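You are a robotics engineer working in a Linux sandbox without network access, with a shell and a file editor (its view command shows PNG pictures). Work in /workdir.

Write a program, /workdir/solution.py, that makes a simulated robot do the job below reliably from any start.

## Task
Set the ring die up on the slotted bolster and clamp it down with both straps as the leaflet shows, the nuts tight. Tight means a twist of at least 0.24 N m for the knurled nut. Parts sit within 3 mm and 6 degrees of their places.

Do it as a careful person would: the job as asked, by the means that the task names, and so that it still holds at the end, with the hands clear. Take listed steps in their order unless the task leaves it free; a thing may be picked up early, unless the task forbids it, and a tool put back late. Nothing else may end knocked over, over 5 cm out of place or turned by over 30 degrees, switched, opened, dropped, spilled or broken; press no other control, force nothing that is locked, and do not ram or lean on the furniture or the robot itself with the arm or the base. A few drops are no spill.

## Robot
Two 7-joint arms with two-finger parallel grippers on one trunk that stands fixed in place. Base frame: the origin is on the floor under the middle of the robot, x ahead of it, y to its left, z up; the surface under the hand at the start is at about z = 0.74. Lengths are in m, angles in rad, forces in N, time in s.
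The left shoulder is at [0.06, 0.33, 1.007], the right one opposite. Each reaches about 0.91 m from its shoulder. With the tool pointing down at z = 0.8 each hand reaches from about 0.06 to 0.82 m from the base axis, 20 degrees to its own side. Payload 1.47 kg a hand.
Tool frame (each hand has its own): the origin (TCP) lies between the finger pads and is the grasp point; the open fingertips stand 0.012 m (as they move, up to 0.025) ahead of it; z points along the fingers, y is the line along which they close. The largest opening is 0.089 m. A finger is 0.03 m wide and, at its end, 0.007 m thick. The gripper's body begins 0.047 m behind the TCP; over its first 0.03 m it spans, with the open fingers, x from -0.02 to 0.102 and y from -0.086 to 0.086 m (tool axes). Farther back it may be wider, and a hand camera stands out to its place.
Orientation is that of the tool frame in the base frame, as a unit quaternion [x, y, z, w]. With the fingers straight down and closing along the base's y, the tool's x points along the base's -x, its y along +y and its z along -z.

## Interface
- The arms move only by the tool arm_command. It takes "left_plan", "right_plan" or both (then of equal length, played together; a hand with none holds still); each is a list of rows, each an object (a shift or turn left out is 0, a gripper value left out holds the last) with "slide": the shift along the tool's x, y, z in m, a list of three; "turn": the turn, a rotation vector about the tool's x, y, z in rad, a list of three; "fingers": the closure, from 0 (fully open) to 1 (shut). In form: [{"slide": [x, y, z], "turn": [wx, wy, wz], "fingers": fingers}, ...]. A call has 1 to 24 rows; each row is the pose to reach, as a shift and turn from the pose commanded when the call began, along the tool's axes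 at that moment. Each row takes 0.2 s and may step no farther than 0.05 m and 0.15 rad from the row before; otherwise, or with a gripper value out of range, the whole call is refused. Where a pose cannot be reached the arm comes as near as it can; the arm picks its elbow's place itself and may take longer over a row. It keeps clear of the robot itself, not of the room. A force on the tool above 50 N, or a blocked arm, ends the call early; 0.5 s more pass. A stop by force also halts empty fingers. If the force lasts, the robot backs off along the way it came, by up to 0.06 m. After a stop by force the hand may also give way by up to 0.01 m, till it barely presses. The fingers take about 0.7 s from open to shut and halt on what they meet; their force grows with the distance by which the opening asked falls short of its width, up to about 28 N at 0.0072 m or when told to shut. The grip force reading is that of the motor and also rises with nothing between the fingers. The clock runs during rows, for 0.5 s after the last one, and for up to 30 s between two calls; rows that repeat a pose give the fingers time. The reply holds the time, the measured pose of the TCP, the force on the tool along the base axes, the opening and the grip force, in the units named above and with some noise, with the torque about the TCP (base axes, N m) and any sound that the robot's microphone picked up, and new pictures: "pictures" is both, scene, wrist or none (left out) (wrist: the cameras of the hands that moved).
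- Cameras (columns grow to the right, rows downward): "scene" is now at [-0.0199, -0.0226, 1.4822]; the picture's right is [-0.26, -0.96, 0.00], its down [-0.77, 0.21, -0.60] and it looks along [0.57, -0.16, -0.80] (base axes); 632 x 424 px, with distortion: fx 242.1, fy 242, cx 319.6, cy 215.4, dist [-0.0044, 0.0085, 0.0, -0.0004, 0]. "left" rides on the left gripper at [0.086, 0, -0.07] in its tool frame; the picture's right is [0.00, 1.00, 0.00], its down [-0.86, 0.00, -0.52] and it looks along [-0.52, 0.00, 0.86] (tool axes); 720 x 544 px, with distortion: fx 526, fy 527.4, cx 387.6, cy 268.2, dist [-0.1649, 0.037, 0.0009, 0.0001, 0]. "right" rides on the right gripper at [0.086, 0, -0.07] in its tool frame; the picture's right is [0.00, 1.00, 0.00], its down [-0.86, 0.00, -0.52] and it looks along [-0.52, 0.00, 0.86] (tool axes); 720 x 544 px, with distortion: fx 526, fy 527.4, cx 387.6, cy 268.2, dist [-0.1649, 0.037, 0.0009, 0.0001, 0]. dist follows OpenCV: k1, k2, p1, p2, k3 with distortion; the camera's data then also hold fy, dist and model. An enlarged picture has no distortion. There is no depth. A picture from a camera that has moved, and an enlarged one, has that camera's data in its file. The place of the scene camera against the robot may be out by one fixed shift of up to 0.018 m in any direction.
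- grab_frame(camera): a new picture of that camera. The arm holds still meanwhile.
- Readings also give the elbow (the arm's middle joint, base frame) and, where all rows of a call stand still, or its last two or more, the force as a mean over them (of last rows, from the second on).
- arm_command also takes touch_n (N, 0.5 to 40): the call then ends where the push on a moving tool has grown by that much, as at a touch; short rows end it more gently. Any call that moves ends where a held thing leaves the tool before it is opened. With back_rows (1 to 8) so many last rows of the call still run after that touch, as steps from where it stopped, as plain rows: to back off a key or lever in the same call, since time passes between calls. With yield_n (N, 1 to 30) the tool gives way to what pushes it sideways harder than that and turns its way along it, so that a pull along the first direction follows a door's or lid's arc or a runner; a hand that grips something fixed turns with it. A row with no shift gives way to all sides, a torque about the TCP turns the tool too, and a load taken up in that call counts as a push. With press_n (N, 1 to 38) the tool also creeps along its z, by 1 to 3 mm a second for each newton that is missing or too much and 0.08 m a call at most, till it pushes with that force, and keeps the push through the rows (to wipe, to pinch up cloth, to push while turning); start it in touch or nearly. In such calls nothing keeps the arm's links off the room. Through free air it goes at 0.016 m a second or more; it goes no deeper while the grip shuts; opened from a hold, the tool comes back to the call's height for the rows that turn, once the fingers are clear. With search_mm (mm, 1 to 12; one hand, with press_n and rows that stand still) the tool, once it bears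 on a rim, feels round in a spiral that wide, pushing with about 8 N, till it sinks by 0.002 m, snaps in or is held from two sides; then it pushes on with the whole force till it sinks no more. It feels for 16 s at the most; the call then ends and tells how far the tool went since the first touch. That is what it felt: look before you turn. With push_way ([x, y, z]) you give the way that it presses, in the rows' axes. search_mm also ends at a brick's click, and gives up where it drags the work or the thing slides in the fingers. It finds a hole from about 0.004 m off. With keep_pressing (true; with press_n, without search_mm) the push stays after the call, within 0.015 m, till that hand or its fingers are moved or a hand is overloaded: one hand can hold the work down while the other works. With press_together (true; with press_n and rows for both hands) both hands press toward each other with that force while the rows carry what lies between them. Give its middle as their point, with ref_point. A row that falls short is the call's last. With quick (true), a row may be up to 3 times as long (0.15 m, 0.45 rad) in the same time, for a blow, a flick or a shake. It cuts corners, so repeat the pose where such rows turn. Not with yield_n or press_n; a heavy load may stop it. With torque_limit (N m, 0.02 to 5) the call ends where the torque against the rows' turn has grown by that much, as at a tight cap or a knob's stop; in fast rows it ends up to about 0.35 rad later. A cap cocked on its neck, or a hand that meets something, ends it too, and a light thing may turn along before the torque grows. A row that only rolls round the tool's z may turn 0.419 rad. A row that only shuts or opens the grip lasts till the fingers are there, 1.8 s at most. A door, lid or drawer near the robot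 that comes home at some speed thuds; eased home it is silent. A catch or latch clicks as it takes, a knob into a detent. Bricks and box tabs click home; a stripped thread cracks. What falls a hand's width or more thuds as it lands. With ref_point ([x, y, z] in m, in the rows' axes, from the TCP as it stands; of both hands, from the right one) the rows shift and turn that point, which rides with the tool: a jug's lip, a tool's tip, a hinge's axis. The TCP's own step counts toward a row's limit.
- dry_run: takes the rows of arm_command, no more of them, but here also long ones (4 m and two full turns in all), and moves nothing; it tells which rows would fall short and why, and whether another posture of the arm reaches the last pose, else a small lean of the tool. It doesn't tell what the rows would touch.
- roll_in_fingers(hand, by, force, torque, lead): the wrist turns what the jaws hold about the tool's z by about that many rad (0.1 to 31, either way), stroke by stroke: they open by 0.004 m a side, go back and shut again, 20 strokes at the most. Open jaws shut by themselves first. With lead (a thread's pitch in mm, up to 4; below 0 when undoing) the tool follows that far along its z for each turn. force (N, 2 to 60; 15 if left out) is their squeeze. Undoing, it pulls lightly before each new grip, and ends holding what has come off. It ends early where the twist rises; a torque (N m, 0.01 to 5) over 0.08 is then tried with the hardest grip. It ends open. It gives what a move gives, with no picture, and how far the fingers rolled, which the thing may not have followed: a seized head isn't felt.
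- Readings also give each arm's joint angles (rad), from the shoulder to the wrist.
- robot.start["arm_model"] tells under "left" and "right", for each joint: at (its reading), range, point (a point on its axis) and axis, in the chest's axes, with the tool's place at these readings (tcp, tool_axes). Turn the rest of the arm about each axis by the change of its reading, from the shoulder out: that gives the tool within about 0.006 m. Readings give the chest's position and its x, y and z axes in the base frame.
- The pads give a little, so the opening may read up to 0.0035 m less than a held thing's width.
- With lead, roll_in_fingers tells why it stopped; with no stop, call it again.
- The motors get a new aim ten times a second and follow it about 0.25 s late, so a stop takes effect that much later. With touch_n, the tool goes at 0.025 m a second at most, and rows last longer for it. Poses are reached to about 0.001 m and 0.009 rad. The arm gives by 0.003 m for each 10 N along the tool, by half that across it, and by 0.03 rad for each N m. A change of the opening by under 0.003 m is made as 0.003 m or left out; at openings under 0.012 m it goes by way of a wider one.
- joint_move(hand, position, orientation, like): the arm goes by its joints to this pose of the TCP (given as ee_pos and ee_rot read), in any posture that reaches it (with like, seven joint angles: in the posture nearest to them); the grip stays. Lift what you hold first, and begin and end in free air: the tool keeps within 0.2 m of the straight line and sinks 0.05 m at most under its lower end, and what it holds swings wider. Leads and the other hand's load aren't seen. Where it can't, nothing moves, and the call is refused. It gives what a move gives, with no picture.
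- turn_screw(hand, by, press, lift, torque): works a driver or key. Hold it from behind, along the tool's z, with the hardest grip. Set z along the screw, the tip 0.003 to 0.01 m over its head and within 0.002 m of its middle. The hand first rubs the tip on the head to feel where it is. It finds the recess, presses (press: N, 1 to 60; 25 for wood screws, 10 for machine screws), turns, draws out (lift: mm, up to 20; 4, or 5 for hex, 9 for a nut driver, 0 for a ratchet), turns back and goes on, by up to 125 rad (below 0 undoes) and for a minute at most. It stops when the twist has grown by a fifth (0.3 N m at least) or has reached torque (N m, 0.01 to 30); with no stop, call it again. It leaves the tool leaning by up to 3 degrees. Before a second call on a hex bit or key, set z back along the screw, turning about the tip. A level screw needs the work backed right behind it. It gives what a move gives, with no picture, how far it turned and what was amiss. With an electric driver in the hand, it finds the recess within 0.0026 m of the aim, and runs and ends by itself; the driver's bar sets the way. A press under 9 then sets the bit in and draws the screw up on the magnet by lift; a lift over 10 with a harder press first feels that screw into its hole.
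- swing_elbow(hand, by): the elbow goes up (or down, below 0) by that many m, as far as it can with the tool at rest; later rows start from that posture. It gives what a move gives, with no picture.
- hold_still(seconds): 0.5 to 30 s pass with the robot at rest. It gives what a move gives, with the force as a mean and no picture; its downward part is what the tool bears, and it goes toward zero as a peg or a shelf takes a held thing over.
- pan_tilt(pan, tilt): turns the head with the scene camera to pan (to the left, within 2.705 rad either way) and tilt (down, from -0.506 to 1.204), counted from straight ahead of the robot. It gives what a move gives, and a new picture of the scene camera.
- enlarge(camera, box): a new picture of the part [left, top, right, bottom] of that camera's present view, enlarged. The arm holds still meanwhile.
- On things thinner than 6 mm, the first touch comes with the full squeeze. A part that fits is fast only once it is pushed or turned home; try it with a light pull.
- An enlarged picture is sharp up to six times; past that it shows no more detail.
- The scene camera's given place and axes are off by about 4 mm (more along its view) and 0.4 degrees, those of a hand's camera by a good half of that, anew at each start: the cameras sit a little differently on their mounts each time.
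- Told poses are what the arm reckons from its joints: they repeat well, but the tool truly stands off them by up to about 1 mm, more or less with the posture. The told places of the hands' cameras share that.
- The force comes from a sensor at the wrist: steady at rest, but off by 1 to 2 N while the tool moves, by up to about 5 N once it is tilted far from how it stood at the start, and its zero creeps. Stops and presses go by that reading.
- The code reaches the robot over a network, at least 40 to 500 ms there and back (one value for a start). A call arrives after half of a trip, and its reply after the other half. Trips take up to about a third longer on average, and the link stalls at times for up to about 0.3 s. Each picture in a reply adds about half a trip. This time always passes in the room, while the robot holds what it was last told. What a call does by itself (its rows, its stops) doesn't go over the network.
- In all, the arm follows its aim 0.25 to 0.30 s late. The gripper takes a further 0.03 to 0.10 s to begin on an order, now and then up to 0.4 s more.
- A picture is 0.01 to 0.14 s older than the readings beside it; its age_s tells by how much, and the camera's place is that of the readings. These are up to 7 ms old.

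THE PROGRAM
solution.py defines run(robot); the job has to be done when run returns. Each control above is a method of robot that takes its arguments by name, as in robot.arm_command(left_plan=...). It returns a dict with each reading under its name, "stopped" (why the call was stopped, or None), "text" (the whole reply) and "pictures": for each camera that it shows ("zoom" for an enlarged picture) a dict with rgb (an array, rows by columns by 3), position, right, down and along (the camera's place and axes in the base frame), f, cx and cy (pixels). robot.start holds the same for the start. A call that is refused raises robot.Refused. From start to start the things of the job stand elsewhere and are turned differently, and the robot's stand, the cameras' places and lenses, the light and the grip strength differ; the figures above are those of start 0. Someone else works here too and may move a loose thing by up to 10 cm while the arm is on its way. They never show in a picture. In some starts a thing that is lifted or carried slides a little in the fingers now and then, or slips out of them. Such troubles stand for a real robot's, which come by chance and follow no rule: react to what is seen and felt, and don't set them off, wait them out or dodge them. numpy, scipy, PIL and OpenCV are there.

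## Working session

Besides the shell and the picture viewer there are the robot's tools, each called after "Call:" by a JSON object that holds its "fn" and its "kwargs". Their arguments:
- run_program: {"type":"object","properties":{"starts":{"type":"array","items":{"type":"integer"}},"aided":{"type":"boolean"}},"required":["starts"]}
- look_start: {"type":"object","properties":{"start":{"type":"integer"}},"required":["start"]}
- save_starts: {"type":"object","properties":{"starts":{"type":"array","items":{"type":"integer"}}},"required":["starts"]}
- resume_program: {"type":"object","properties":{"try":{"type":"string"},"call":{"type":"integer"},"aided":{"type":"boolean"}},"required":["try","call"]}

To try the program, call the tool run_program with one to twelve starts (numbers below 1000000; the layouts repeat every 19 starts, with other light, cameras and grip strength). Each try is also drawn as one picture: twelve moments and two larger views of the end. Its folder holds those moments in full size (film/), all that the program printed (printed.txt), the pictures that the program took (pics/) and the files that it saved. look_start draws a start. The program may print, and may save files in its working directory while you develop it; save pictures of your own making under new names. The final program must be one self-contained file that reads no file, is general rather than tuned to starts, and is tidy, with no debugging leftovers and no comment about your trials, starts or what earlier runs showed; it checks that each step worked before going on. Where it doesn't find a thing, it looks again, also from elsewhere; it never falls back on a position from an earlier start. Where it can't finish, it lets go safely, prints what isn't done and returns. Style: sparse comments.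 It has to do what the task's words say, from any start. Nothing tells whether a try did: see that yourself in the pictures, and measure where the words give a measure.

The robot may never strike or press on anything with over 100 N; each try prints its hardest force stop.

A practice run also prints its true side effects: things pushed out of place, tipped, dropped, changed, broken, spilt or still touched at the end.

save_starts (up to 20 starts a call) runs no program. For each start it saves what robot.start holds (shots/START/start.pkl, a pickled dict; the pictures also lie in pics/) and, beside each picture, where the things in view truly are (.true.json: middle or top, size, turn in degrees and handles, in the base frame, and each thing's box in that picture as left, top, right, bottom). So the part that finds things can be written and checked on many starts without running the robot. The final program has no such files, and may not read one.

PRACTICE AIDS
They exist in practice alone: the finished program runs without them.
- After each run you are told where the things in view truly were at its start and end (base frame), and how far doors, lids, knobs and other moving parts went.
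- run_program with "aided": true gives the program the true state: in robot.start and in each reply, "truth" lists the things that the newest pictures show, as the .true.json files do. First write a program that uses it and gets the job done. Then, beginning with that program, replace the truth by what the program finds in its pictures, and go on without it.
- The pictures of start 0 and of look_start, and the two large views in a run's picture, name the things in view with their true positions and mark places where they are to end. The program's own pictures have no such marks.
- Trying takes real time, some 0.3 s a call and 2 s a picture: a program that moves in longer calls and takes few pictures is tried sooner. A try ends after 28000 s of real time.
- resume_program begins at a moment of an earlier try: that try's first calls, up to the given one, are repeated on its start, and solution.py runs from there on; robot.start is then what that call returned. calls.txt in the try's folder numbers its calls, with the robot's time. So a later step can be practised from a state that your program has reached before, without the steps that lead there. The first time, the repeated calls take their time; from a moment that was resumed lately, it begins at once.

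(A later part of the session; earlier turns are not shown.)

```bash
cd /workdir && cat src/d_arm.py
```

```text
# ---------------------------------------------------------------- arms

OPEN, HIGH, FAR_LEAN = 0.089, 1.07, 0.45
SHOULDERS = {'left': np.array([0.06, 0.33, 1.007]), 'right': np.array([0.06, -0.33, 1.007])}


class Trouble(Exception):
    """A step that did not work."""
    weight = 1


class GraveTrouble(Trouble):
    """One that is not worth many more tries."""
    weight = 4


def hand_pose(position, heading, lean=0.0):
    """Fingers down with the camera toward heading; a lean swings the fingertips to the camera's side."""
    return level(position, heading) @ frame(turn=(PI, 0, 0)) @ frame(turn=(0, lean, 0))


def lean_of(pose):
    return turn_of(inverse(hand_pose((0, 0, 0), yaw_of(pose))) @ pose)


def hand_boxes(gap, load=None):
    """The hand as boxes that reach up from an end: middle x, y, half sizes x, y and the end's z (tool axes)."""
    inner, tip = gap / MM / 2, tip_depth(gap) / MM
    knuckle = 51 + 0.84 * inner
    boxes = [(0, 0, 37, 52, -47), (60, 0, 43, 20, -60), (-40, 0, 16, 20, -80),
             (0, 0, 50, 50, -100), (0, 0, 75, 75, -190)]
    for outer, half, end in ((inner + 7, 15.5, tip), (inner + 13.5, 15.5, tip - 9),
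                             ((inner + 13.5 + knuckle) / 2, 10, tip - 40), (knuckle, 10, tip - 50)):
        boxes += [(0, sign * (outer + inner) / 2, half, (outer - inner) / 2, end) for sign in (1, -1)]
    boxes = np.array(boxes) * MM
    if load is not None:
        low, high = load.min(0), load.max(0)
        boxes = np.vstack([boxes, [*(low + high)[:2] / 2, *(high - low)[:2] / 2, high[2]]])
    return boxes


def distances(pose, boxes, cloud):
    """For each point and box: how far the point lies beside the box, and how far beyond its end."""
    near = cloud[np.linalg.norm(cloud[:, :2] - apply(pose, (0, 0, -0.13))[:2], axis=1) < 0.17]
    q = apply(inverse(pose), near)[:, None]
    beside = np.maximum(abs(q[..., 0] - boxes[:, 0]) - boxes[:, 2], abs(q[..., 1] - boxes[:, 1]) - boxes[:, 3])
    return beside, q[..., 2] - boxes[:, 4]


def clearance(pose, boxes, cloud):
    return np.maximum(*distances(pose, boxes, cloud)).min(initial=1.0)


def lowest(pose, boxes):
    ends = apply(pose, boxes[:, [0, 1, 4]])[:, 2]
    return (ends - boxes[:, 2:4] @ abs(pose[2, :2])).min()


def lift_needed(pose, boxes, cloud, floor, margin):
    lift = max(floor + margin - lowest(pose, boxes), 0.0)
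    while (short := margin - clearance(raised(pose, lift), boxes, cloud)) > 0:
        lift += max(short, 2 * MM)
    return lift


class Arm:
    def __init__(self, robot, hand):
        self.robot, self.hand = robot, hand
        self.side = 1 if hand == 'right' else -1
        self.shoulder = SHOULDERS[hand]
        self.mount, self.gauged = np.eye(4), False  # how the camera sits off its told place
        self.thing = self.hold = None  # what the fingers hold, and its pose in the tool frame
        self.width = 0.0
        self.note(robot.start)
        self.aim = self.tool  # the pose last commanded, from which rows count

    def note(self, reply):
        self.reply = reply
        self.tool = frame(self.reading('ee_pos'), Rotation.from_quat(self.reading('ee_rot')).as_rotvec())
        self.gap = self.reading('finger_gap')
        return not reply['stopped']

    def call(self, control, **arguments):
        try:
            return self.note(getattr(self.robot, control)(**arguments))
        except self.robot.Refused as refusal:
            raise Trouble(f'the {self.hand} arm refused a move: {refusal}') from refusal

    def reading(self, name):
        return self.reply[f'{self.hand}_{name}']

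    def boxes(self, gap=None):
        load = None if self.thing is None else apply(self.hold, self.thing.shape.corners)
        return hand_boxes(max(self.gap, gap or 0), load)

    def bearing(self, position):
        return np.arctan2(position[1] - self.shoulder[1], position[0] - self.shoulder[0])

    def wrist(self, pose):
        return wrap(self.bearing(pose[:3, 3]) - yaw_of(pose))

    def spare(self, pose):
        """How much farther the arm could stretch."""
        along = pose[:3, 2]
        wrist = pose[:3, 3] - 0.247 * along - self.shoulder
        wrist -= 0.076 * unit(np.cross(np.cross(along, wrist), along))
        return 0.638 - np.linalg.norm(wrist)

    def reaches(self, pose):
        lean, wrist, back = lean_of(pose)[1], abs(self.wrist(pose)), apply(pose, (0, 0, -0.25))
        # A far lean away from the shoulder would pass the wrist's dead point and swing the elbow out.
        if abs(lean) > FAR_LEAN and not (1.2 * (lean > 0) <= wrist < 2.2 and abs(back[1]) < 0.5):
            return False
        return self.spare(pose) > 0 and wrist < 2.6 and np.linalg.norm((back - self.shoulder)[:2]) > 0.185

    def works_at(self, pose):
        return self.reaches(pose) and self.reaches(raised(pose, 0.07))

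    def within(self, pose):
        """The pose, drawn toward the shoulder as far as need be."""
        while self.spare(pose) < 0:
            pose = shifted(pose, 2 * MM * unit((self.shoulder - pose[:3, 3]) * (1, 1, 0)))
        return pose

    def route(self, start, goal, step=0.045):
        """Poses along the straight line, turning the way round that the wrist allows."""
        start, goal = (np.r_[T[:3, 3], self.wrist(T), lean_of(T)] for T in (start, goal))
        count = max(1, np.ceil(np.linalg.norm((goal - start)[:3]) / step))
        while True:
            states = np.linspace(start, goal, int(count) + 1)
            poses = [hand_pose(s[:3], self.bearing(s) - s[3]) @ frame(turn=s[4:]) for s in states]
            if max(angle(inverse(a) @ b) for a, b in zip(poses, poses[1:])) < 3 * step:
                return poses[1:]
            count = np.ceil(1.2 * count)

    def play(self, poses, gap=None, **options):
        """Run through the poses; False where the move was stopped."""
        for k in range(0, len(poses), 22):
            steps = [inverse(self.aim) @ pose for pose in poses[k:k + 22]]
            rows, last = [], np.zeros(3)
            for step in steps:
                turn = turn_of(step)
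                last = turn - 2 * PI * unit(turn) * (np.linalg.norm(turn - last) > PI)
                rows.append({'slide': step[:3, 3].tolist(), 'turn': last.tolist()})
            if gap is not None:
                rows[0]['fingers'] = float(np.clip(1 - gap / OPEN, 0, 1))
            arrived = self.call('arm_command', **{self.hand + '_plan': rows}, **options)
            self.aim = self.aim @ frame(rows[-1]['slide'], rows[-1]['turn'])
            if not arrived or np.linalg.norm((self.tool - self.aim)[:3, 3]) > 0.012:
                self.aim = self.tool
                return False
        return True

    def go(self, *goals, gap=None):
        """Through free air from one goal to the next."""
        poses = [self.aim]
        for goal in goals:
            poses += self.route(poses[-1], goal) + [goal]
        if not self.play(poses[1:], gap):
            knocked = self.stopped_by('force') or self.stopped_by('block')
            raise (GraveTrouble if knocked else Trouble)(f'the {self.hand} arm {self.reply["stopped"] or "fell short"}')
        error = inverse(self.aim) @ self.tool
        shift, turn = error[:3, 3], turn_of(error)
        share = 1 if np.linalg.norm(shift) > 1.6 * MM or np.linalg.norm(turn) > 0.012 else 0.3
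        self.aim = self.aim @ frame(share * shift, share * turn)

    def feel(self, goal, force, speed, first=()):
        """Move (by way of the first poses) toward the goal till the push has grown by force; True at a touch."""
        start = [self.aim, *first][-1]
        way, turn = goal[:3, 3] - start[:3, 3], turn_of(inverse(start) @ goal)
        count = int(max(np.linalg.norm(way) / (0.2 * speed), np.linalg.norm(turn) / 0.05)) + 1
        poses = [shifted(start, way * t) @ frame(turn=turn * t) for t in np.arange(1, count + 1) / count]
        return not self.play([*first, *poses], touch_n=force)

    def roll(self, start, by, step, gap, **options):
        """Set the fingers, then roll round the tool's z from that pose."""
        turns = np.linspace(0, by, int(abs(by) / step) + 2)
        return self.play([start @ level((0, 0, 0), turn) for turn in [*turns, by]], gap, **options)

    def grip(self, gap):
        self.play([self.aim], gap)

    def pinches(self):
        return self.reading('finger_force') > 5 and self.gap > 3 * MM

    def holds(self):
        return self.thing is not None and self.pinches() and self.gap > self.width - 6 * MM

    def stopped_by(self, cause):
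        return cause in (self.reply['stopped'] or '')

    def jump(self, pose):
        like = [self.side * self.bearing(pose[:3, 3]), 0, 0, 1.7, 0, 1.4, self.side * self.wrist(pose)]
        arrived = self.call('joint_move', hand=self.hand, position=pose[:3, 3].tolist(), like=[float(a) for a in like],
                            orientation=Rotation.from_matrix(pose[:3, :3]).as_quat().tolist())
        self.aim = pose if arrived else self.tool

    def unwind(self):
        """Where the wrist has flipped over or the upper arm has wound round, take the usual posture again high up."""
        joints = self.reading('joint angles')
        flipped, wound = joints[5] < 0, abs(joints[2]) > 0.75 and self.thing is None
        if (flipped or wound) and np.linalg.norm(lean_of(self.tool)) < FAR_LEAN:
            high = self.within(hand_pose((*self.tool[:2, 3], HIGH), yaw_of(self.tool)))
            outward = 0.4 * flipped * np.array([np.sin(self.wrist(high)), np.cos(self.wrist(high)), 0])
            self.play(self.route(self.aim, high @ frame(turn=outward)))
            with suppress(Trouble):
                self.jump(high)

    def look(self):
        self.play([self.aim], pictures='wrist')
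        return View(self.reply['pictures'][self.hand], self.tool, self.gap, self.mount)
```

```bash
cd /workdir && sed -n 1,330p src/e_job.py
```

```text
# ---------------------------------------------------------------- grasps

# in mm: the fingertips' height over a thing's foot
TIPS = {'bolt': 45, 'holder': 4, 'die': 20, 'heel': 7, 'strap': 2.5, 'washer': 1.7, 'nut': 4}
LEANS = [(0, 0, 0), (0, 0.2, 0), (0, -0.2, 0), (0, 0.35, 0), (0, -0.35, 0), (0.12, 0, 0), (-0.12, 0, 0)]
TIPS_BACK = 0.42  # the tilt from which all but a bolt tip back onto their feet

Grasp = namedtuple('Grasp', 'merit room pose spot width gap')


def pinches(thing, any_way):
    """Where the fingers can close on a thing: frames in it whose y runs across, each with the corners so spanned."""
    kind, blocks, oblong_kind = thing.kind, thing.shape.blocks, SYMMETRY[thing.kind] == PI
    period = (PI / 2 if oblong_kind else PI / 12) if any_way else SYMMETRY[kind] or PI / 12
    first = 0 if thing.upright or oblong_kind else np.arctan2(thing.pose[2, 1], thing.pose[2, 0])
    height = TIPS[kind] * MM if thing.upright or kind == 'bolt' else HEIGHT[kind] / 2
    found = [(level((0, 0, height), first + turn), blocks[-1][0]) for turn in np.arange(0, 6.2, period)]
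    if not thing.upright:
        middle = level((0, 0, HEIGHT[kind] / 2), first)
        found += [(middle @ frame(turn=(turn, 0, 0)), thing.shape.corners) for turn in (PI / 2, -PI / 2)]
        if kind == 'bolt':
            found += [(level((0, 0, 4.5 * MM), turn), blocks[0][0]) for turn in np.arange(4) * PI / 2]
    return found


def stances(thing, any_way):
    """Hand poses that close on a thing: each with the spot it closes on, the width there and what speaks against it."""
    sinks, leans = (0,), LEANS if any_way else LEANS[:1]
    if not thing.upright:
        sinks, leans = (6 * MM, 2 * MM), LEANS[:5] + [(0, -0.56, 0)]
    if any_way and (thing.upright or SYMMETRY[thing.kind] == PI):  # straight sides may be held by their tops
        sinks += (-0.3 * HEIGHT[thing.kind],)
    floor = thing.shape.bottom(thing.pose)
    for spot, corners in pinches(thing, any_way):
        size, spot = np.ptp(apply(inverse(spot), corners), axis=0), thing.pose @ spot
        width, along = size[1], 0 if abs(spot[2, 0]) < abs(spot[2, 2]) else 2
        if abs(spot[2, 1]) > 0.25:
            continue
        shares = (0, 0.25, -0.25) if any_way and (size[along] > 0.05 or not thing.upright) else (0,)
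        for offset, sink, lean in product(size[along] * np.array(shares), sinks, leans):
            tips = hand_pose(spot[:3, 3] + offset * spot[:3, along], np.arctan2(-spot[0, 1], spot[1, 1]))
            tips = tips @ frame((0.007 * np.sign(lean[1]) * thing.upright, 0, 0), lean) @ frame((0, 0, sink))
            dip = 0.0155 * abs(np.sin(lean[1])) + (width / 2 + 0.012) * abs(lean[0])
            pose = raised(tips, max(floor + 1.7 * MM + dip - tips[2, 3], 0)) @ frame((0, 0, -tip_depth(width)))
            cost = 0.04 * abs(offset) + 6 * MM * (abs(lean[1]) + 4 * abs(lean[0])) + 0.02 * abs(spot[2, 1])
            yield pose, spot, width, cost - 0.3 * sink


def alike(A, B, roughly=1):
    return apart(A, B) < 0.02 * roughly and angle(inverse(A) @ B) < 0.3 * roughly


def righted(kind, hold):
    """How the hand can set down a thing held so: on its foot or nearly, or from upside down on its side; else None."""
    x, y, z = hold[:3, 2]
    lean = np.arctan2(x, -z)
    tilt = PI / 2 if lean > 2.2 else np.clip(lean - 0.6, 0, TIPS_BACK * (kind != 'bolt'))
    if abs(y) < 0.3 and -0.6 < lean - tilt < 1.13:
        return resting(kind, -tilt * hold[1, :3])


def choose_grasp(arm, thing, bench, any_way=False, without=None):
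    """The best way to take a thing: as its step needs it or, for moving it about, in any way."""
    cloud, clutter = (points[np.linalg.norm(points[:, :2] - thing.middle[:2], axis=1) < 0.2]
                      for points in (bench.cloud(thing, without), bench.clutter()))
    best = Grasp(-1, -1, None, None, 0, 0)
    for pose, spot, width, cost in stances(thing, any_way):
        if not arm.works_at(pose):
            continue
        cost += 0.3 * MM * abs(arm.wrist(pose) - arm.wrist(arm.aim))
        cost += 3 * MM * sum(alike(pose, other) for other in bench.awkward)
        hold = inverse(pose) @ thing.pose
        rest = None if thing.upright else righted(thing.kind, hold)
        for gap in np.minimum(width + np.array([12, 8, 5]) * MM, OPEN):
            boxes, slack = hand_boxes(gap), (gap - width) / 2
            room, free = clearance(pose, boxes, cloud), clearance(pose, boxes, clutter)
            merit = min(room, slack) + 0.1 * min(room, 0.01) + 0.5 * min(max(free, -3 * MM) - slack, 0) - cost
            if rest is not None and min(room, free) > 2 * MM:
                down = rest @ inverse(hold)
                merit += 0.03 + min(lowest(down, boxes), 0) / 2 - 0.012 * abs(lean_of(down)[1])
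            if merit > best.merit:
                best = Grasp(merit, min(room, slack), pose, spot, width, gap)
    return best


def closed_on(tool, grasp, thing):
    """The thing's pose in the tool frame, once the fingers have squared and centred it."""
    spot = inverse(tool) @ grasp.spot
    squared = frame(spot[:3, 3] * (1, 0, 1), np.cross(spot[:3, 1], (0, -1, 0))) @ frame(turn=turn_of(spot))
    return squared @ inverse(grasp.spot) @ thing.pose


def free_spot(arm, bench):
    """The tool pose that sets the held thing on bare bench: righted, or else so that the next grasp can right it."""
    kind, thing, boxes = arm.thing.kind, arm.thing, hand_boxes(arm.gap + 0.01)
    if (rest := righted(kind, arm.hold)) is None:
        rest = resting(kind, turn_of(thing.pose))
    stands = rest[2, 2] > 0.9
    hand = rest @ inverse(arm.hold)
    hands = [raised(hand, max(-lowest(hand, boxes), 0))]
    if not stands:
        nexts = [pose for pose, *_ in stances(Thing(kind, rest), True) if righted(kind, inverse(pose) @ rest) is not None]
        hands += sorted(nexts, key=lambda pose: lean_of(pose)[1])[:1]
    cloud = np.vstack([bench.cloud(thing), bench.clutter()[::3]])
    room = bench.room(thing)[::6, ::6].ravel()
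    places = GRID[::6, ::6].reshape(-1, 2)
    need = np.linalg.norm(apply(rest, thing.shape.corners)[:, :2], axis=1).max() + (0.035 if stands else 0.05)
    cost = np.linalg.norm(places - arm.tool[:2, 3], axis=1) - 10 * np.minimum(room, need)
    for shoulder in (arm.shoulder, SHOULDERS['right']):
        cost += abs(np.linalg.norm(places - shoulder[:2], axis=1) - 0.47) > 0.19
    least, best = np.inf, None
    for index, yaw in product(np.argsort(cost)[:600:2], np.arange(24) * PI / 12):
        if cost[index] > least - 0.04:
            break
        poses = [level((*places[index], bench.z), yaw) @ hand for hand in hands]
        tight = [max(0.012 - clearance(pose, boxes, cloud), 0) if arm.works_at(pose) else 1 for pose in poses]
        total = cost[index] + 0.02 * abs(arm.wrist(poses[0]) - arm.wrist(arm.aim)) + 50 * tight[0] + 20 * sum(tight[1:])
        total += 0.3 * sum(alike(poses[0], other, 3) for other in bench.awkward)
        if total < least:
            least, best = total, poses[0]
    return best


# ---------------------------------------------------------------- the job

# what goes where on the bolster, in the leaflet's order: kind, x and the foot's height (mm)
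STEPS = [('bolt', SLOT, FLOOR), ('bolt', -SLOT, FLOOR), ('holder', 0, TOP), ('die', 0, TOP),
         ('heel', POCKET, TOP - 3), ('heel', -POCKET, TOP - 3), ('strap', SLOT, 46), ('strap', -SLOT, 46),
         ('washer', SLOT, 58), ('washer', -SLOT, 58), ('nut', SLOT, 66), ('nut', -SLOT, 66)]
GUIDE = {'die': 'holder', 'strap': 'bolt', 'washer': 'bolt', 'nut': 'bolt'}
# in mm over its seat: where a thing meets the rim of its place, and where it may stop (the nut on its thread)
ENTRY = {'bolt': 20, 'holder': 12, 'die': 18, 'heel': 3, 'strap': 34, 'washer': 22, 'nut': 14}
SHORT = {'bolt': 1.5, 'holder': 2, 'die': 1.5, 'heel': 1.5, 'strap': 3, 'washer': 3.5, 'nut': 10.5}
PITCH, THREAD, BOLT_PLAY = 1.5 * MM, 9 * MM, 0.7 * MM
TORQUE, SWING = 0.37, 2.4
PARKED = {'left': hand_pose((0.25, 0.5, HIGH), -PI / 2), 'right': hand_pose((0.42, -0.42, HIGH), PI / 2)}
STATIONS = [hand_pose((0.52, y, HIGH), side * PI / 2) for y, side in ((-0.42, 1), (-0.12, 1), (-0.02, -1), (-0.25, -1))]
MORE_STATIONS = [hand_pose((x, y, 1.04), heading) for x, y, heading in (
    (0.42, -0.4, -PI / 2), (0.55, -0.45, 0), (0.55, -0.2, 0), (0.5, 0, 0), (0.42, 0.12, PI / 2), (0.38, -0.15, PI / 2))]


class Job:
    def __init__(self, robot):
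        self.right, self.left = Arm(robot, 'right'), Arm(robot, 'left')
        self.bench = Bench()
        self.done = {}  # the steps that are done, each with its thing

    # ------------------------------------------------------------ moving and looking

    def travel(self, arm, goal, gap=None):
        """Up, across and down to the goal, clear of all that stands on the bench."""
        bench = self.bench
        arm.unwind()
        cloud, boxes = np.vstack([bench.cloud(arm.thing), bench.clutter()[::3]]), arm.boxes(gap)
        floor = bench.z + HEIGHT['bolt'] * ('bolt' in bench.missing())
        way, height = [arm.aim, goal], min(arm.aim[2, 3] + 0.03, goal[2, 3])
        if max(abs(lean_of(pose)[1]) for pose in way) > FAR_LEAN and abs(arm.wrist(goal) - arm.wrist(arm.aim)) > 0.3:
            way[1:1] = [hand_pose(pose[:3, 3], yaw_of(pose)) for pose in way]
        for pose in way[:1] + [pose for a, b in zip(way, way[1:]) for pose in arm.route(a, b, 0.012)]:
            height += lift_needed(raised(pose, height - pose[2, 3]), boxes, cloud, floor, 12 * MM)
        way[-1] = raised(goal, lift_needed(goal, boxes, cloud, bench.z, 10 * MM))
        way = [raised(pose, max(height - pose[2, 3], 0)) for pose in way] + way[-1:]
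        arm.go(*(arm.within(pose) for pose in way), gap=gap)

    def hover(self, arm, pose, rise, back, gap=None):
        """Go to where the camera sees the spot of that tool pose almost straight on."""
        above = pose @ frame((0, 0, -rise))
        aside = above @ frame((-back, 0, 0))
        self.travel(arm, aside if arm.reaches(aside) else above, gap)

    def look(self, arm, wanted=None):
        view = arm.look()
        if arm.thing is not None:
            arm.thing.pose = arm.tool @ arm.hold
        self.bench.review(view, arm.thing, wanted)
        return view

    def look_from(self, poses, wanted=None):
        for pose in poses:
            if self.right.reaches(self.right.within(pose)):
                self.travel(self.right, pose, OPEN)
                yield self.look(self.right, wanted)

    def round_about(self, place, rise):
        """Poses from which the right hand's camera sees a place from four sides."""
        heading = yaw_of(self.right.aim)
        return [hand_pose(place + (0, 0, rise), heading + turn) @ frame((rise / 2 - 0.05, 0, 0))
                for turn in (0, PI / 2, -PI / 2, PI)]

    def find(self, kind):
        """Look round till all things of a kind are known: first where one was lost, then all over the bench."""
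        bench, views = self.bench, []
        if kind not in bench.missing():
            return
        places = [np.append(thing.middle[:2], bench.z) for thing in bench.lost if thing.kind == kind]
        for view in self.look_from((self.round_about(places[-1], 0.2) if places else []) + STATIONS + MORE_STATIONS):
            views.append(view)
            if kind in bench.missing() and len(views) > 1:
                bench.track_down(kind, views)
            if kind not in bench.missing():
                return
        bench.adopt(bench.doubtful, 0.35)

    def survey(self):
        bench, views = self.bench, []
        for pose in STATIONS + MORE_STATIONS:
            self.travel(self.right, pose, OPEN)
            views.append(self.right.look())
            if len(views) >= len(STATIONS):
                bench.take_in(views)
                if bench.all('bolster'):
                    return views
        raise Trouble('the bolster was not found')

    def gauge(self, views):
        """Find the camera's seat on the right hand by sight, and the bolster's height by touch."""
        arm, bench, bolster = self.right, self.bench, self.bench.bolster
        views = [view for view in views if view.shows(apply(bolster.pose, bolster.shape.corners)).mean() > 0.5]
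        for turn in (0, PI, PI / 2, -PI / 2):
            pose = hand_pose(apply(bolster.pose, (0, 0, 0.14)), yaw_of(bolster.pose) + turn) @ frame((-0.02, 0, 0))
            if arm.reaches(pose) and sum(view.eye[2] < 1.05 for view in views) < 2:
                self.travel(arm, pose)
                views.append(arm.look())
        _, bolster.pose, support = calibrate(views, bolster.pose, 0.01, 0.01)
        if support < 0.5:
            raise Trouble('the bolster was not made out')
        gap = 0.02
        spot = hand_pose(apply(bolster.pose, (0, -0.035, TOP * MM + tip_depth(gap))), yaw_of(arm.aim))
        self.travel(arm, raised(spot, 0.03), gap)
        arm.go(raised(spot, 8 * MM))
        if not arm.feel(raised(spot, -7 * MM), 3, 0.004):
            raise Trouble('the bolster was not felt')
        bench.z = arm.tool[2, 3] - tip_depth(arm.gap) - TOP * MM
        arm.go(raised(spot, 0.03))
        for thing in bench.things:
            thing.pose[2, 3] = bench.z
        mount, bolster.pose, support = calibrate(views, bolster.pose, 0.01, 0.2 * MM)
        log('cal', bolster.pose[:3, 3] * 1e3, support, mount[:3, 3] * 1e3, turn_of(mount) * 1e3)  #dev
        if support < 0.5:
            raise Trouble('the bolster is not as high as it was felt')
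        arm.mount, arm.gauged = mount, True

    def gauge_left(self):
        arm, bolster = self.left, self.bench.bolster
        place = bolster.pose[:3, 3] + (0, 0, 0.17)
        self.travel(arm, hand_pose(place - 0.08 * unit(place - arm.shoulder) * (1, 1, 0), PI / 2))
        mount, _, support = calibrate([arm.look()], bolster.pose, 0.3 * MM, 0.3 * MM)
        log('cal left', support, mount[:3, 3] * 1e3, turn_of(mount) * 1e3)  #dev
        if support > 0.4:
            arm.mount, arm.gauged = mount, True

    # ------------------------------------------------------------ taking things

    def pick(self, arm, thing, any_way=False):
        """Look at a thing from close by till the best grasp stays the same, and take it so."""
        tried = []
        try:
            while (grasp := choose_grasp(arm, thing, self.bench, any_way)).room >= 0:
                tried.append(grasp.pose)
                if len(tried) > 3 or (len(tried) > 1 and alike(*tried[-2:])):
                    return self.seize(arm, thing, grasp)
                self.hover(arm, grasp.pose, 0.07, 0.035, grasp.gap)
                self.look(arm, thing)
                if thing not in self.bench.things:
                    tried.clear()
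                    raise Trouble(f'the {thing.kind} is not where it was')
            raise Trouble(f'there is no room for the fingers at the {thing.kind}')
        except Trouble:
            self.bench.awkward += tried[-1:]
            raise

    def seize(self, arm, thing, grasp):
        self.travel(arm, grasp.pose @ frame((0, 0, -0.065)), grasp.gap)
        if arm.feel(grasp.pose, 6, 0.02) and np.linalg.norm((arm.tool - grasp.pose)[:3, 3]) > 2 * MM:
            raise Trouble(f'the fingers met something at the {thing.kind}')
        arm.grip(0)
        log('grip', thing.kind, 'room', grasp.room * 1e3, 'gap', arm.gap * 1e3, 'lean', lean_of(grasp.pose) * 10, arm.wrist(grasp.pose))  #dev
        if not -5 * MM < arm.gap - grasp.width < 2.5 * MM:
            raise Trouble(f'the {thing.kind} is not between the fingers')
        arm.thing, arm.hold, arm.width = thing, closed_on(arm.tool, grasp, thing), arm.gap

    def in_hand(self, arm, view, hold, allowed):
        """How the picture shows the held thing in the tool frame, which must be near the given hold."""
        kind = arm.thing.kind
        spread = (3 * MM, 0.5 * MM, 0, 0, 0, 0.1 if kind == 'bolt' else 0.002)
        seen, support, _ = fit([view], arm.thing.shape, arm.tool @ hold, spread, 2 * MM, axes=arm.tool)
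        seen = inverse(arm.tool) @ seen
        log(' in hand', (seen - hold)[:2, 3] * 1e3, turn_of(seen @ inverse(hold))[2] * 1e3, support, arm.gap * 1e3)  #dev
        if not arm.holds() or support < 0.4 or np.linalg.norm((seen - hold)[:3, 3]) > allowed:
            raise Trouble(f'the {kind} is not held as it should be')
        if kind == 'bolt':
            arm.hold[:3, :3] = seen[:3, :3]
        return seen

    def release(self, arm):
        thing, arm.thing = arm.thing, None
        thing.pose, thing.views = arm.tool @ arm.hold, []
        arm.play([arm.tool], min(arm.gap + 0.01, OPEN))
        arm.go(arm.aim @ frame((0, 0, -0.07)))
        return thing

    def put_down(self, arm):
        bench, thing = self.bench, arm.thing
        goal = free_spot(arm, bench)
        try:
            for _ in range(3):
                self.hover(arm, goal, 0.07, 0.035)
                self.look(arm)
                bare = bench.ground_at(apply(goal @ arm.hold, thing.shape.corners)).min() > 0
                if bare and clearance(goal, arm.boxes(arm.gap + 0.01), bench.cloud(thing)) > 5 * MM:
                    break
                goal = free_spot(arm, bench)
            self.travel(arm, raised(goal, 0.04))
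        except Trouble:
            bench.awkward.append(goal)
            raise
        arm.feel(raised(goal, -8 * MM), 4, 0.01)
        log('put down', (arm.tool - goal)[:3, 3] * 1e3, 'lean', lean_of(goal) * 10, arm.wrist(goal))  #dev
        if not arm.holds():
            raise Trouble(f'the {thing.kind} has slipped out')
        self.release(arm)
        thing.pose = bench.settled(thing.kind, thing.pose, 0.03, TIPS_BACK + 0.1)
        self.look(arm, thing)

    def relay(self, thing):
        """Move a thing to a free spot with whichever hand takes it best; False where neither can."""
        ways = [(choose_grasp(arm, thing, self.bench, True), arm) for arm in (self.right, self.left)]
        grasp, arm = max(ways, key=lambda way: way[0].merit - 1.5 * MM * (way[1] is self.left))
```

```bash
cd /workdir && sed -n 331,620p src/e_job.py; cat src/z_dev.py; cat dropall.py
```

```text
        log('relay', thing.kind, arm.hand, grasp.room * 1e3)  #dev
        if grasp.room < 1 * MM:
            return False
        if arm is self.left:
            self.travel(self.right, PARKED['right'])
            if not arm.gauged:
                self.gauge_left()
        self.pick(arm, thing, True)
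        self.put_down(arm)
        if arm is self.left:
            self.travel(arm, PARKED['left'])
        return True

    def fetch(self, kind):
        """Take a loose thing of that kind in the right hand, moving it or its neighbours first where need be."""
        bench, arm = self.bench, self.right
        for turn in range(6):
            things = [thing for thing in bench.all(kind) if thing.loose]
            if not things:
                raise GraveTrouble(f'no {kind} was found')
            thing = max(things, key=lambda thing: 1 if bench.astray(thing) else choose_grasp(arm, thing, bench).merit)
            if not bench.astray(thing) and choose_grasp(arm, thing, bench).room > 2 * MM:
                return self.pick(arm, thing)
            if not (self.relay(thing) or any(self.relay(other) for other in self.in_the_way(thing))):
                next(self.look_from(self.round_about(thing.middle, 0.12)[turn % 4:], thing), None)
            self.find(kind)
        raise GraveTrouble(f'the {kind} cannot be taken')

    def in_the_way(self, thing):
        """The loose things that hem that one in, first those whose going helps most."""
        def ease(without):
            return max(choose_grasp(arm, thing, self.bench, True, without).merit for arm in (self.right, self.left))

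        now = ease(None)
        gains = {other: ease(other) - now + MM * (apart(other.pose, thing.pose) < 0.055) for other in self.bench.things
                 if other.loose and other is not thing and apart(other.pose, thing.pose) < 0.12}
        return [other for other in sorted(gains, key=gains.get, reverse=True) if gains[other] > 0.5 * MM]

    # ------------------------------------------------------------ setting things in

    def seat(self, step):
        kind, x, z = step
        return self.bench.bolster.pose @ frame(np.array([x, LINE, z]) * MM)

    def goal(self, arm, seat):
        """The tool pose that puts the held thing on that seat, with the least turn of the wrist."""
        period = SYMMETRY[arm.thing.kind]
        turns = np.arange(0, 2 * PI - 0.01, period) if period else yaw_of(arm.hold) + np.arange(4) * PI / 2
        poses = [seat @ level((0, 0, 0), turn) @ inverse(arm.hold) for turn in turns]
        boards = self.bench.cloud(*self.bench.things)
        return min(poses, key=lambda pose: abs(arm.wrist(pose) - arm.wrist(arm.aim)) + 10 * (not arm.reaches(pose))
                   + 3 * (abs(arm.wrist(pose)) > 2.3) + 5 * (clearance(pose, arm.boxes(), boards) < 0.02))

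    def locate(self, view, step):
        """The seat's pose as this picture has it: on the bolster, or on the part that guides the thing."""
        bench, bolster = self.bench, self.bench.bolster
        spread = (2 * MM, 2 * MM, 0.3 * MM, 0, 0, 0.005)
        seen, support, _ = fit([view], bolster.shape, bolster.pose, spread, 2 * MM, bench.bodies(bolster))
        if support < 0.5:
            self.right.gauged = bool(self.done)
            raise Trouble('the bolster is not where it was')
        bolster.pose = sighted(view, seen, 'bolster', bench.z)
        seat = self.seat(step)
        for guide in [guide for guide in bench.all(GUIDE.get(step[0])) if apart(guide.pose, seat) < 0.01]:
            seen, support, _ = fit([view], guide.shape, guide.pose, spread, 2 * MM, bench.bodies(guide))
            seen = sighted(view, seen, guide.kind, guide.pose[2, 3])
            log(' guide', apply(inverse(bolster.pose), seen[:3, 3]) * 1e3, support)  #dev
            if support > 0.45 and apart(seen, seat) < 2.5 * MM:
                guide.pose[:2, 3] = seat[:2, 3] = seen[:2, 3]
        return seat

    def insert(self, arm, step):
        """Carry the held thing to its place, a bolt to the mouth of its slot, and let it down there."""
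        kind, _, z = step
        entry = ENTRY[kind] * MM
        to_mouth = frame((0, (MOUTH - LINE) * MM * (kind == 'bolt'), 0))
        seen = self.in_hand(arm, arm.look(), arm.hold, 2.5 * MM)
        self.hover(arm, self.goal(arm, self.seat(step) @ to_mouth), max(entry + 0.03, 0.095 - z * MM), 0.045)
        view = self.look(arm)
        self.in_hand(arm, view, seen, 1.2 * MM)
        seat = self.locate(view, step)
        goal = self.goal(arm, seat @ to_mouth)
        arm.go(raised(goal, arm.aim[2, 3] - goal[2, 3]), raised(goal, entry + 5 * MM))
        self.lower(arm, goal, kind)
        return seat

    def lower(self, arm, goal, kind):
        """Down to the goal; where the thing lands on the rim, try the likeliest spot that is still untried."""
        entry, allowed = ENTRY[kind] * MM, SHORT[kind] * MM
        spots = np.mgrid[-24:25, -24:25].reshape(2, -1).T * 0.1 * MM
        odds = np.exp(-0.5 * (np.linalg.norm(spots, axis=1) / (0.8 * MM)) ** 2)
        aim, lag, first = goal, np.zeros(2), []
        for _ in range(4 if kind == 'die' else 10):
            if kind != 'die' or self.wring(arm, raised(aim, entry)):
                arm.feel(raised(aim, -3 * MM), 4.5, 0.008, first)
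            if allowed < (arm.tool - goal)[2, 3] < entry - 5 * MM:
                log(' rub', (arm.tool - goal)[:3, 3] * 1e3, arm.reading('force'))  #dev
                arm.feel(raised(aim, -3 * MM), 9, 0.008)
            *tried, rest = (arm.tool - goal)[:3, 3]
            log(' down', (arm.tool - goal)[:3, 3] * 1e3, (aim - goal)[:2, 3] * 1e3, arm.reading('force'), arm.gap * 1e3)  #dev
            if rest < allowed and arm.holds():
                return
            if not arm.holds() or rest < entry - 5 * MM:
                break
            odds *= 1 - 0.9 * np.exp(-(np.linalg.norm(spots - tried, axis=1) / (0.45 * MM)) ** 4)
            lag += 0.5 * ((arm.tool - aim)[:2, 3] - lag)
            aim = shifted(goal, (*spots[odds.argmax()] - lag, 0))
            if kind == 'die':
                arm.go(raised(arm.tool, 6 * MM), raised(aim, entry + 4 * MM))
            else:
                first = [raised(arm.aim, 3 * MM)] + [raised(aim, rest + up * MM) for up in (4, 4, 2.5, 1, 0, -1, -2, -3)]
        raise Trouble(f'the {kind} did not go in')

    def wring(self, arm, rim):
        """Set the die lightly on its bore and twist it to and fro till it sinks; a harder push would cant it."""
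        arm.play([raised(rim, up * MM) for up in (2, 1, 0, -1, -2, -2.6, -2.6)])
        for turn, push in ((0.4, 3.5), (-0.4, 4), (0.4, 4.5), (-0.4, 5), (0.4, 5)):
            log(' wring', (arm.tool - rim)[:3, 3] * 1e3, arm.reading('force'))  #dev
            if not 0.9 * MM < (rim - arm.tool)[2, 3] < 3.2 * MM:
                break
            end = raised(rim, -push * MM) @ level((0, 0, 0), turn)
            arm.play(arm.route(arm.aim, end, 0.03) + [end])
        return (rim - arm.tool)[2, 3] > 3.2 * MM

    def slide(self, arm, seat):
        """Draw the held bolt along its slot to the end."""
        along = seat[:3, 1]
        for _ in range(4):
            rest = (seat - arm.tool @ arm.hold)[:3, 3] @ along
            if rest < 0.8 * MM:
                break
            arm.go(shifted(raised(arm.tool, 0.4 * MM), -MM * along))
            arm.feel(shifted(arm.aim, (rest + 4 * MM) * along), 6, 0.015)
            log(' slid', (inverse(seat) @ arm.tool @ arm.hold)[:3, 3] * 1e3, arm.reading('force'))  #dev

    def tighten(self, arm, seat):
        """Run the nut down its thread, stroke by stroke round the bolt's axis, till it is tight."""
        top = shifted(arm.tool, (*(seat - arm.tool @ arm.hold)[:2, 3], 0))[:3, 3]
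        needed = 2 * PI * np.clip((arm.tool @ arm.hold - seat)[2, 3] + BOLT_PLAY, 0, THREAD) / PITCH
        gap, turned, slowly = arm.width + 0.012, 0.0, False
        # Gripped along the slot, the nut draws the bolt back to the slot's end.
        along_slot = wrap(arm.bearing(top) - yaw_of(seat) + SWING - PI / 2, PI) + PI / 2 - SWING

        def pose(wrist):
            return hand_pose(top - (0, 0, PITCH * min(turned, needed) / (2 * PI)), arm.bearing(top) - wrist)

        for stroke in range(18):
            start = arm.wrist(arm.tool)
            slowly |= turned > needed - 3.2
            if stroke:
                fresh = along_slot if slowly else -SWING
                arm.grip(gap)
                arm.roll(pose(start), fresh - start, 0.4, gap)
                arm.grip(0)
                start = fresh
            if not arm.holds():
                break
            if slowly:
                arm.roll(pose(start), SWING - start, 0.12, 0, torque_limit=TORQUE)
            else:
                arm.roll(raised(pose(start), -BOLT_PLAY), min(SWING - start, needed - 3 - turned), 0.4, 0,
                         torque_limit=TORQUE / 2)
            turned += arm.wrist(arm.tool) - start
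            log(' stroke', turned, needed, slowly, arm.stopped_by('torque'), arm.reading('force'), arm.gap * 1e3)  #dev
            if slowly and arm.stopped_by('torque'):
                arm.roll(arm.aim, 0.3, 0.02, 0, torque_limit=TORQUE)
                log(' again', arm.stopped_by('torque'), arm.reading('moment'))  #dev
                if arm.stopped_by('torque'):
                    return
            slowly |= arm.stopped_by('torque') and stroke > 0
        raise Trouble('the nut did not come tight')

    def sits(self, views, thing, seat):
        """Whether the pictures show the thing on its seat; it takes two to tell its height and tilt."""
        free = len(views) > 1
        spread = (3 * MM, 3 * MM, 3 * MM * free, 0.02 * free, 0.02 * free, 0.1 * bool(SYMMETRY[thing.kind]))
        seen, support, _ = fit(views, thing.shape, seat, spread, 3 * MM, self.bench.bodies(thing))
        off = inverse(seat) @ seen
        log(' sits', thing.kind, off[:3, 3] * 1e3, np.degrees(turn_of(off)), support)  #dev
        return support > 0.45 and np.linalg.norm(off[:3, 3]) < (2.9 if free else 2.3) * MM and angle(off) < 0.09

    def begun(self, step):
        """A bolt that is in its slot already, or a nut that is on its thread."""
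        for thing in self.bench.all(step[0]):
            x, y, z = (inverse(self.seat(step)) @ thing.pose)[:3, 3] / MM
            if thing.kind in ('bolt', 'nut') and thing.loose and thing.upright and \
                    abs(x) < 4 and -60 < y < 4 and -5 < z < 12:
                return thing

    def set_up(self, step):
        arm, kind = self.right, step[0]
        if not arm.gauged:
            self.gauge(self.survey())
        self.find(kind)
        if thing := self.begun(step):
            self.pick(arm, thing)
            seat = self.seat(step)
        else:
            self.fetch(kind)
            seat = self.insert(arm, step)
        if kind == 'bolt':
            self.slide(arm, seat)
        if kind == 'nut':
            self.tighten(arm, seat)
        thing, seat = self.release(arm), self.seat(step)
        thing.seated = True
        views = [self.look(arm)]
        more = self.look_from(self.round_about(seat[:3, 3], 0.12)[1:])
        while not self.sits(views, thing, seat):
            if (view := next(more, None)) is None:
                self.bench.forget(thing)
                raise Trouble(f'the {kind} does not sit right')
            views.append(view)
        thing.pose, self.done[step] = seat, thing

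    # ------------------------------------------------------------ the whole

    def recover(self):
        """Get both hands empty and clear after a step that went wrong."""
        for arm in (self.left, self.right):
            for _ in range(2):
                if arm.holds() and not arm.feel(raised(arm.aim, 0.045), 15, 0.025):
                    with suppress(Trouble):
                        self.put_down(arm)
            if arm.holds():
                arm.feel(raised(arm.aim, self.bench.z - arm.aim[2, 3]), 4, 0.02)
            if arm.thing is not None or arm.tool[2, 3] < self.bench.z + 0.2:
                if arm.thing is not None:
                    thing, arm.thing = arm.thing, None
                    pose = arm.tool @ arm.hold
                    way = (thing.pose - pose)[:3, 3]
                    thing.pose = shifted(pose, unit(way) * min(np.linalg.norm(way), 0.05))
                    self.bench.forget(thing)
                arm.play([arm.tool], min(arm.gap + 0.012, OPEN) if arm.pinches() else None)
                arm.play(arm.route(arm.aim, arm.within(arm.aim @ frame((0, 0, -0.07)))))
            if arm is self.left and apart(arm.tool, PARKED['left']) > 0.02:
                self.travel(arm, PARKED['left'])

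    def persist(self, action, *details):
        tries = 0
        while True:
            try:
                if tries:
                    self.recover()
                return action(*details)
            except Trouble as trouble:
                log('TROUBLE', trouble)  #dev
                if (tries := tries + trouble.weight) >= 8:
                    raise

    def inspect(self):
        """Look the finished set-up over, and strike what has shifted from the steps that are done."""
        views = list(self.look_from(self.round_about(self.bench.bolster.pose[:3, 3], 0.2)[:3]))
        for step, thing in list(self.done.items()):
            if thing.kind in ('die', 'strap', 'nut') and not self.sits(views, thing, self.seat(step)):
                del self.done[step]

    def work(self):
        self.left.jump(PARKED['left'])
        self.right.jump(STATIONS[0])
        self.finish()  #dev

    def finish(self):  #dev
        for step in STEPS:
            if step in self.done: continue  #dev
            checkpoint(self, STEPS.index(step))  #dev
            self.persist(self.set_up, step)
        self.persist(self.inspect)
        log('DONE' if len(self.done) == 12 else 'DONE BUT SHIFTED')  #dev

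    def leave(self):
        self.recover()
        self.travel(self.right, PARKED['right'])


def run(robot):
    job = Job(robot)
    for action in (job.work, lambda: job.persist(job.leave)):
        try:
            action()
        except Trouble as trouble:
            print(f'Stopped: {trouble}.')
    undone = [f'{"right" if x > 0 else "left"} {kind}' if x else kind
              for kind, x, z in STEPS if (kind, x, z) not in job.done]
    print('Not done: ' + ', '.join(undone) + '.' if undone else 'The die is set up and clamped.')


import json, pickle, io, sys, time as _time, traceback as _tb
np.set_printoptions(suppress=True, linewidth=200)
_calls = [0, 0]
_log = []
_RESUME = None
def log(*items):
    out = ' '.join(str(np.round(np.asarray(i, float), 1)) if isinstance(i, (np.ndarray, list)) else '%.2f' % i if isinstance(i, (float, np.floating)) else str(i) for i in items)
    _log.append(f'{_calls[0]} p{_calls[1]} {out}')
    try:
        open('log.txt', 'w').write('\n'.join(_log) + '\n')
    except OSError:
        pass
    if out.startswith(('DONE',)):
        print(_log[-1][:110])
_trace = []
_armed, _job, _dropped, _DROP, _SEED, _rng = [False], [None], set(), {}, 0, None
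_insert = Job.insert
def _hooked(self, arm, step):
    _job[0] = self
    _armed[0] = step not in _dropped and _rng.random() < _DROP.get(step[0], 0)
    _dropped.add(step)
    try:
        return _insert(self, arm, step)
    finally:
        _armed[0] = False
Job.insert = _hooked
class _Robot:
    def __init__(self, robot):
        self._r, self.start, self.Refused = robot, robot.start, robot.Refused
    def __getattr__(self, name):
        f = getattr(self._r, name)
        def g(*a, **k):
            _calls[0] += 1
            drop = _armed[0] and name == 'arm_command' and 'pictures' not in k
            if drop:
                _armed[0] = False
                rows = k['right_plan']
                at = int(_rng.integers(2, len(rows)))
                rows[at]['fingers'] = max(0, 1 - (_job[0].right.gap + 0.012) / OPEN)
                k['right_plan'] = rows[:at + 2]
                log('DROP', _job[0].right.thing.kind, at, len(rows))
            r = f(*a, **k)
            if drop:
                r['stopped'] = 'the held thing left the tool'
            if r.get('pictures') and 'truth' in r:
                open('truth.txt', 'a').write(json.dumps([_calls[1] + 1, [[t['name'], t['centre'], t['yaw'], t['tilt']] for t in r['truth'] if 'centre' in t and 'yaw' in t and 'tilt' in t]]) + '\n')
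            _calls[1] += len(r.get('pictures') or {})
            h = k.get('hand') or ('left' if 'left_plan' in k else 'right')
            if h + '_ee_pos' in r:
                opts = {n: v for n, v in k.items() if not n.endswith('plan') and n not in ('position', 'orientation', 'like', 'hand')}
                _trace.append(f"{_calls[0]} p{_calls[1]} t={r['time']:.0f} {name} {h} {opts} pos={np.round(np.array(r[h + '_ee_pos']) * 1e3, 1)} rot={np.round(r[h + '_ee_rot'], 3)} F={r[h + '_force']} M={r[h + '_moment']} q={np.round(r[h + '_joint angles'], 2)} gap={r[h + '_finger_gap'] * 1e3:.1f} grip={r[h + '_finger_force']} {r['stopped'] or ''} {[(n, r[n]) for n in r if 'sound' in n or 'heard' in n]}")
                open('trace.txt', 'w').write('\n'.join(_trace) + '\n')
            return r
        return g
class _P(pickle.Pickler):
    def persistent_id(self, o):
        if isinstance(o, _Robot): return ('robot',)
        if isinstance(o, type) and globals().get(o.__name__) is o and o.__module__ == __name__: return ('class', o.__name__)
        if isinstance(o, Shape):
            for k, s in SHAPES.items():
                if s is o: return ('shape', k)
        if isinstance(o, dict) and 'pictures' in o and 'text' in o: return ('reply',)
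def _load(path, robot):
    class U(pickle.Unpickler):
        def persistent_load(self, pid):
            return robot if pid[0] == 'robot' else robot.start if pid[0] == 'reply' else globals()[pid[1]] if pid[0] == 'class' else SHAPES[pid[1]]
    return U(open(path, 'rb')).load()
def checkpoint(job, tag):
    import gzip
    b = io.BytesIO(); _P(b).dump((job, tag, list(_calls)))
    open(f'state_{_calls[0]}.pkl', 'wb').write(b.getvalue())
_run = run
def run(robot):
    t = _time.time()
    r = _Robot(robot)
    globals()['_rng'] = np.random.default_rng([_SEED, int(abs(sum(robot.start['right_ee_pos'])) * 1e4)])
    try:
        if _RESUME:
            job, tag, calls = _load(_RESUME, r)
            _calls[:] = calls
            _experiment(job, tag) if '_experiment' in globals() else job.finish()
        else:
            _run(r)
    except Exception:
        log('CRASH', _tb.format_exc())
        print(_tb.format_exc()[-400:])
    log('real time', _time.time() - t, 'cpu', _time.process_time())
_DROP = {'bolt': 0.8, 'holder': 0.5, 'die': 1, 'heel': 0.7, 'strap': 0.5, 'washer': 0.5, 'nut': 0.5}
_SEED = 3
```

```bash
cd /workdir; ls runs | tail -30; cat lg.sh tr.sh; cat kin.py | head -60
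```

```text
022_start4
023_start0
023_start1
023_start16
023_start17
023_start3
023_start6
024_start0
025_start0
026_start0
026_start10
026_start13
026_start17
026_start18
026_start2
026_start3
026_start9
027_start0
027_start13
027_start17
027_start2
027_start3
027_start9
028_start100
028_start102
028_start106
028_start107
028_start109
028_start111
029_start109
#!/bin/bash
# lg.sh RUN : the interesting lines of a log
grep -v -E "^[0-9]+ p[0-9]+ (see| in hand| stroke| guide| slid| again|cal)" runs/$1/log.txt | grep -v -E " down \[[^]]*\] \[0. 0.\]" | grep -v -E "grip .*lean \[ ?-?0\. +-?0\. +-?0\. ?\]" | sed -e 's/the right arm //; s/  */ /g' | cut -c1-${2:-110}
#!/bin/bash
# tr.sh RUN FROM TO : short trace
awk -v a=$2 -v b=$3 '$1>=a && $1<=b' runs/$1/trace.txt | sed -e "s/arm_command //; s/M=\[[^]]*\]//; s/rot=\[[^]]*\]//; s/grip=[0-9.]*//; s/t=[0-9]* //; s/{'pictures': 'wrist'}/pic/; s/{}//; s/\[\]//; s/; the commanded.*//; s/(right hand)//; s/  */ /g" | cut -c1-${4:-175}
import pickle, re, numpy as np
from scipy.spatial.transform import Rotation as Rot
M=pickle.load(open('/workdir/shots/0/start.pkl','rb'))['arm_model']
def fk(q,hand='right'):
    m=M[hand]; T=np.eye(4); pts=[]
    for a,p,ax,x in zip(m['at'],m['point'],m['axis'],q):
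        pts.append((T@np.r_[p,1])[:3]+(0,0,1.007))
        S=np.eye(4); S[:3,:3]=Rot.from_rotvec(np.array(ax)/np.linalg.norm(ax)*(x-a)).as_matrix(); S[:3,3]=p-S[:3,:3]@p; T=T@S
    E=np.eye(4); E[:3,:3]=np.array(m['tool_axes']).T; E[:3,3]=m['tcp']
    E=T@E; E[2,3]+=1.007
    return E,np.array(pts)
def swivel(q,hand='right'):
    E,P=fk(q,hand); s,e,w=P[0],P[3],P[4]
    u=(w-s)/np.linalg.norm(w-s); up=np.array([0,0,1.])-u*u[2]; up/=np.linalg.norm(up)
    return np.arctan2((e-s)@np.cross(up,u),(e-s)@up)
def rows(run):
    for l in open(f'/workdir/runs/{run}/trace.txt'):
        m=re.search(r'q=\[([^\]]*)\]',l)
        if m: yield int(l.split()[0]),l.split()[4],np.array(m.group(1).split(),float),l
```

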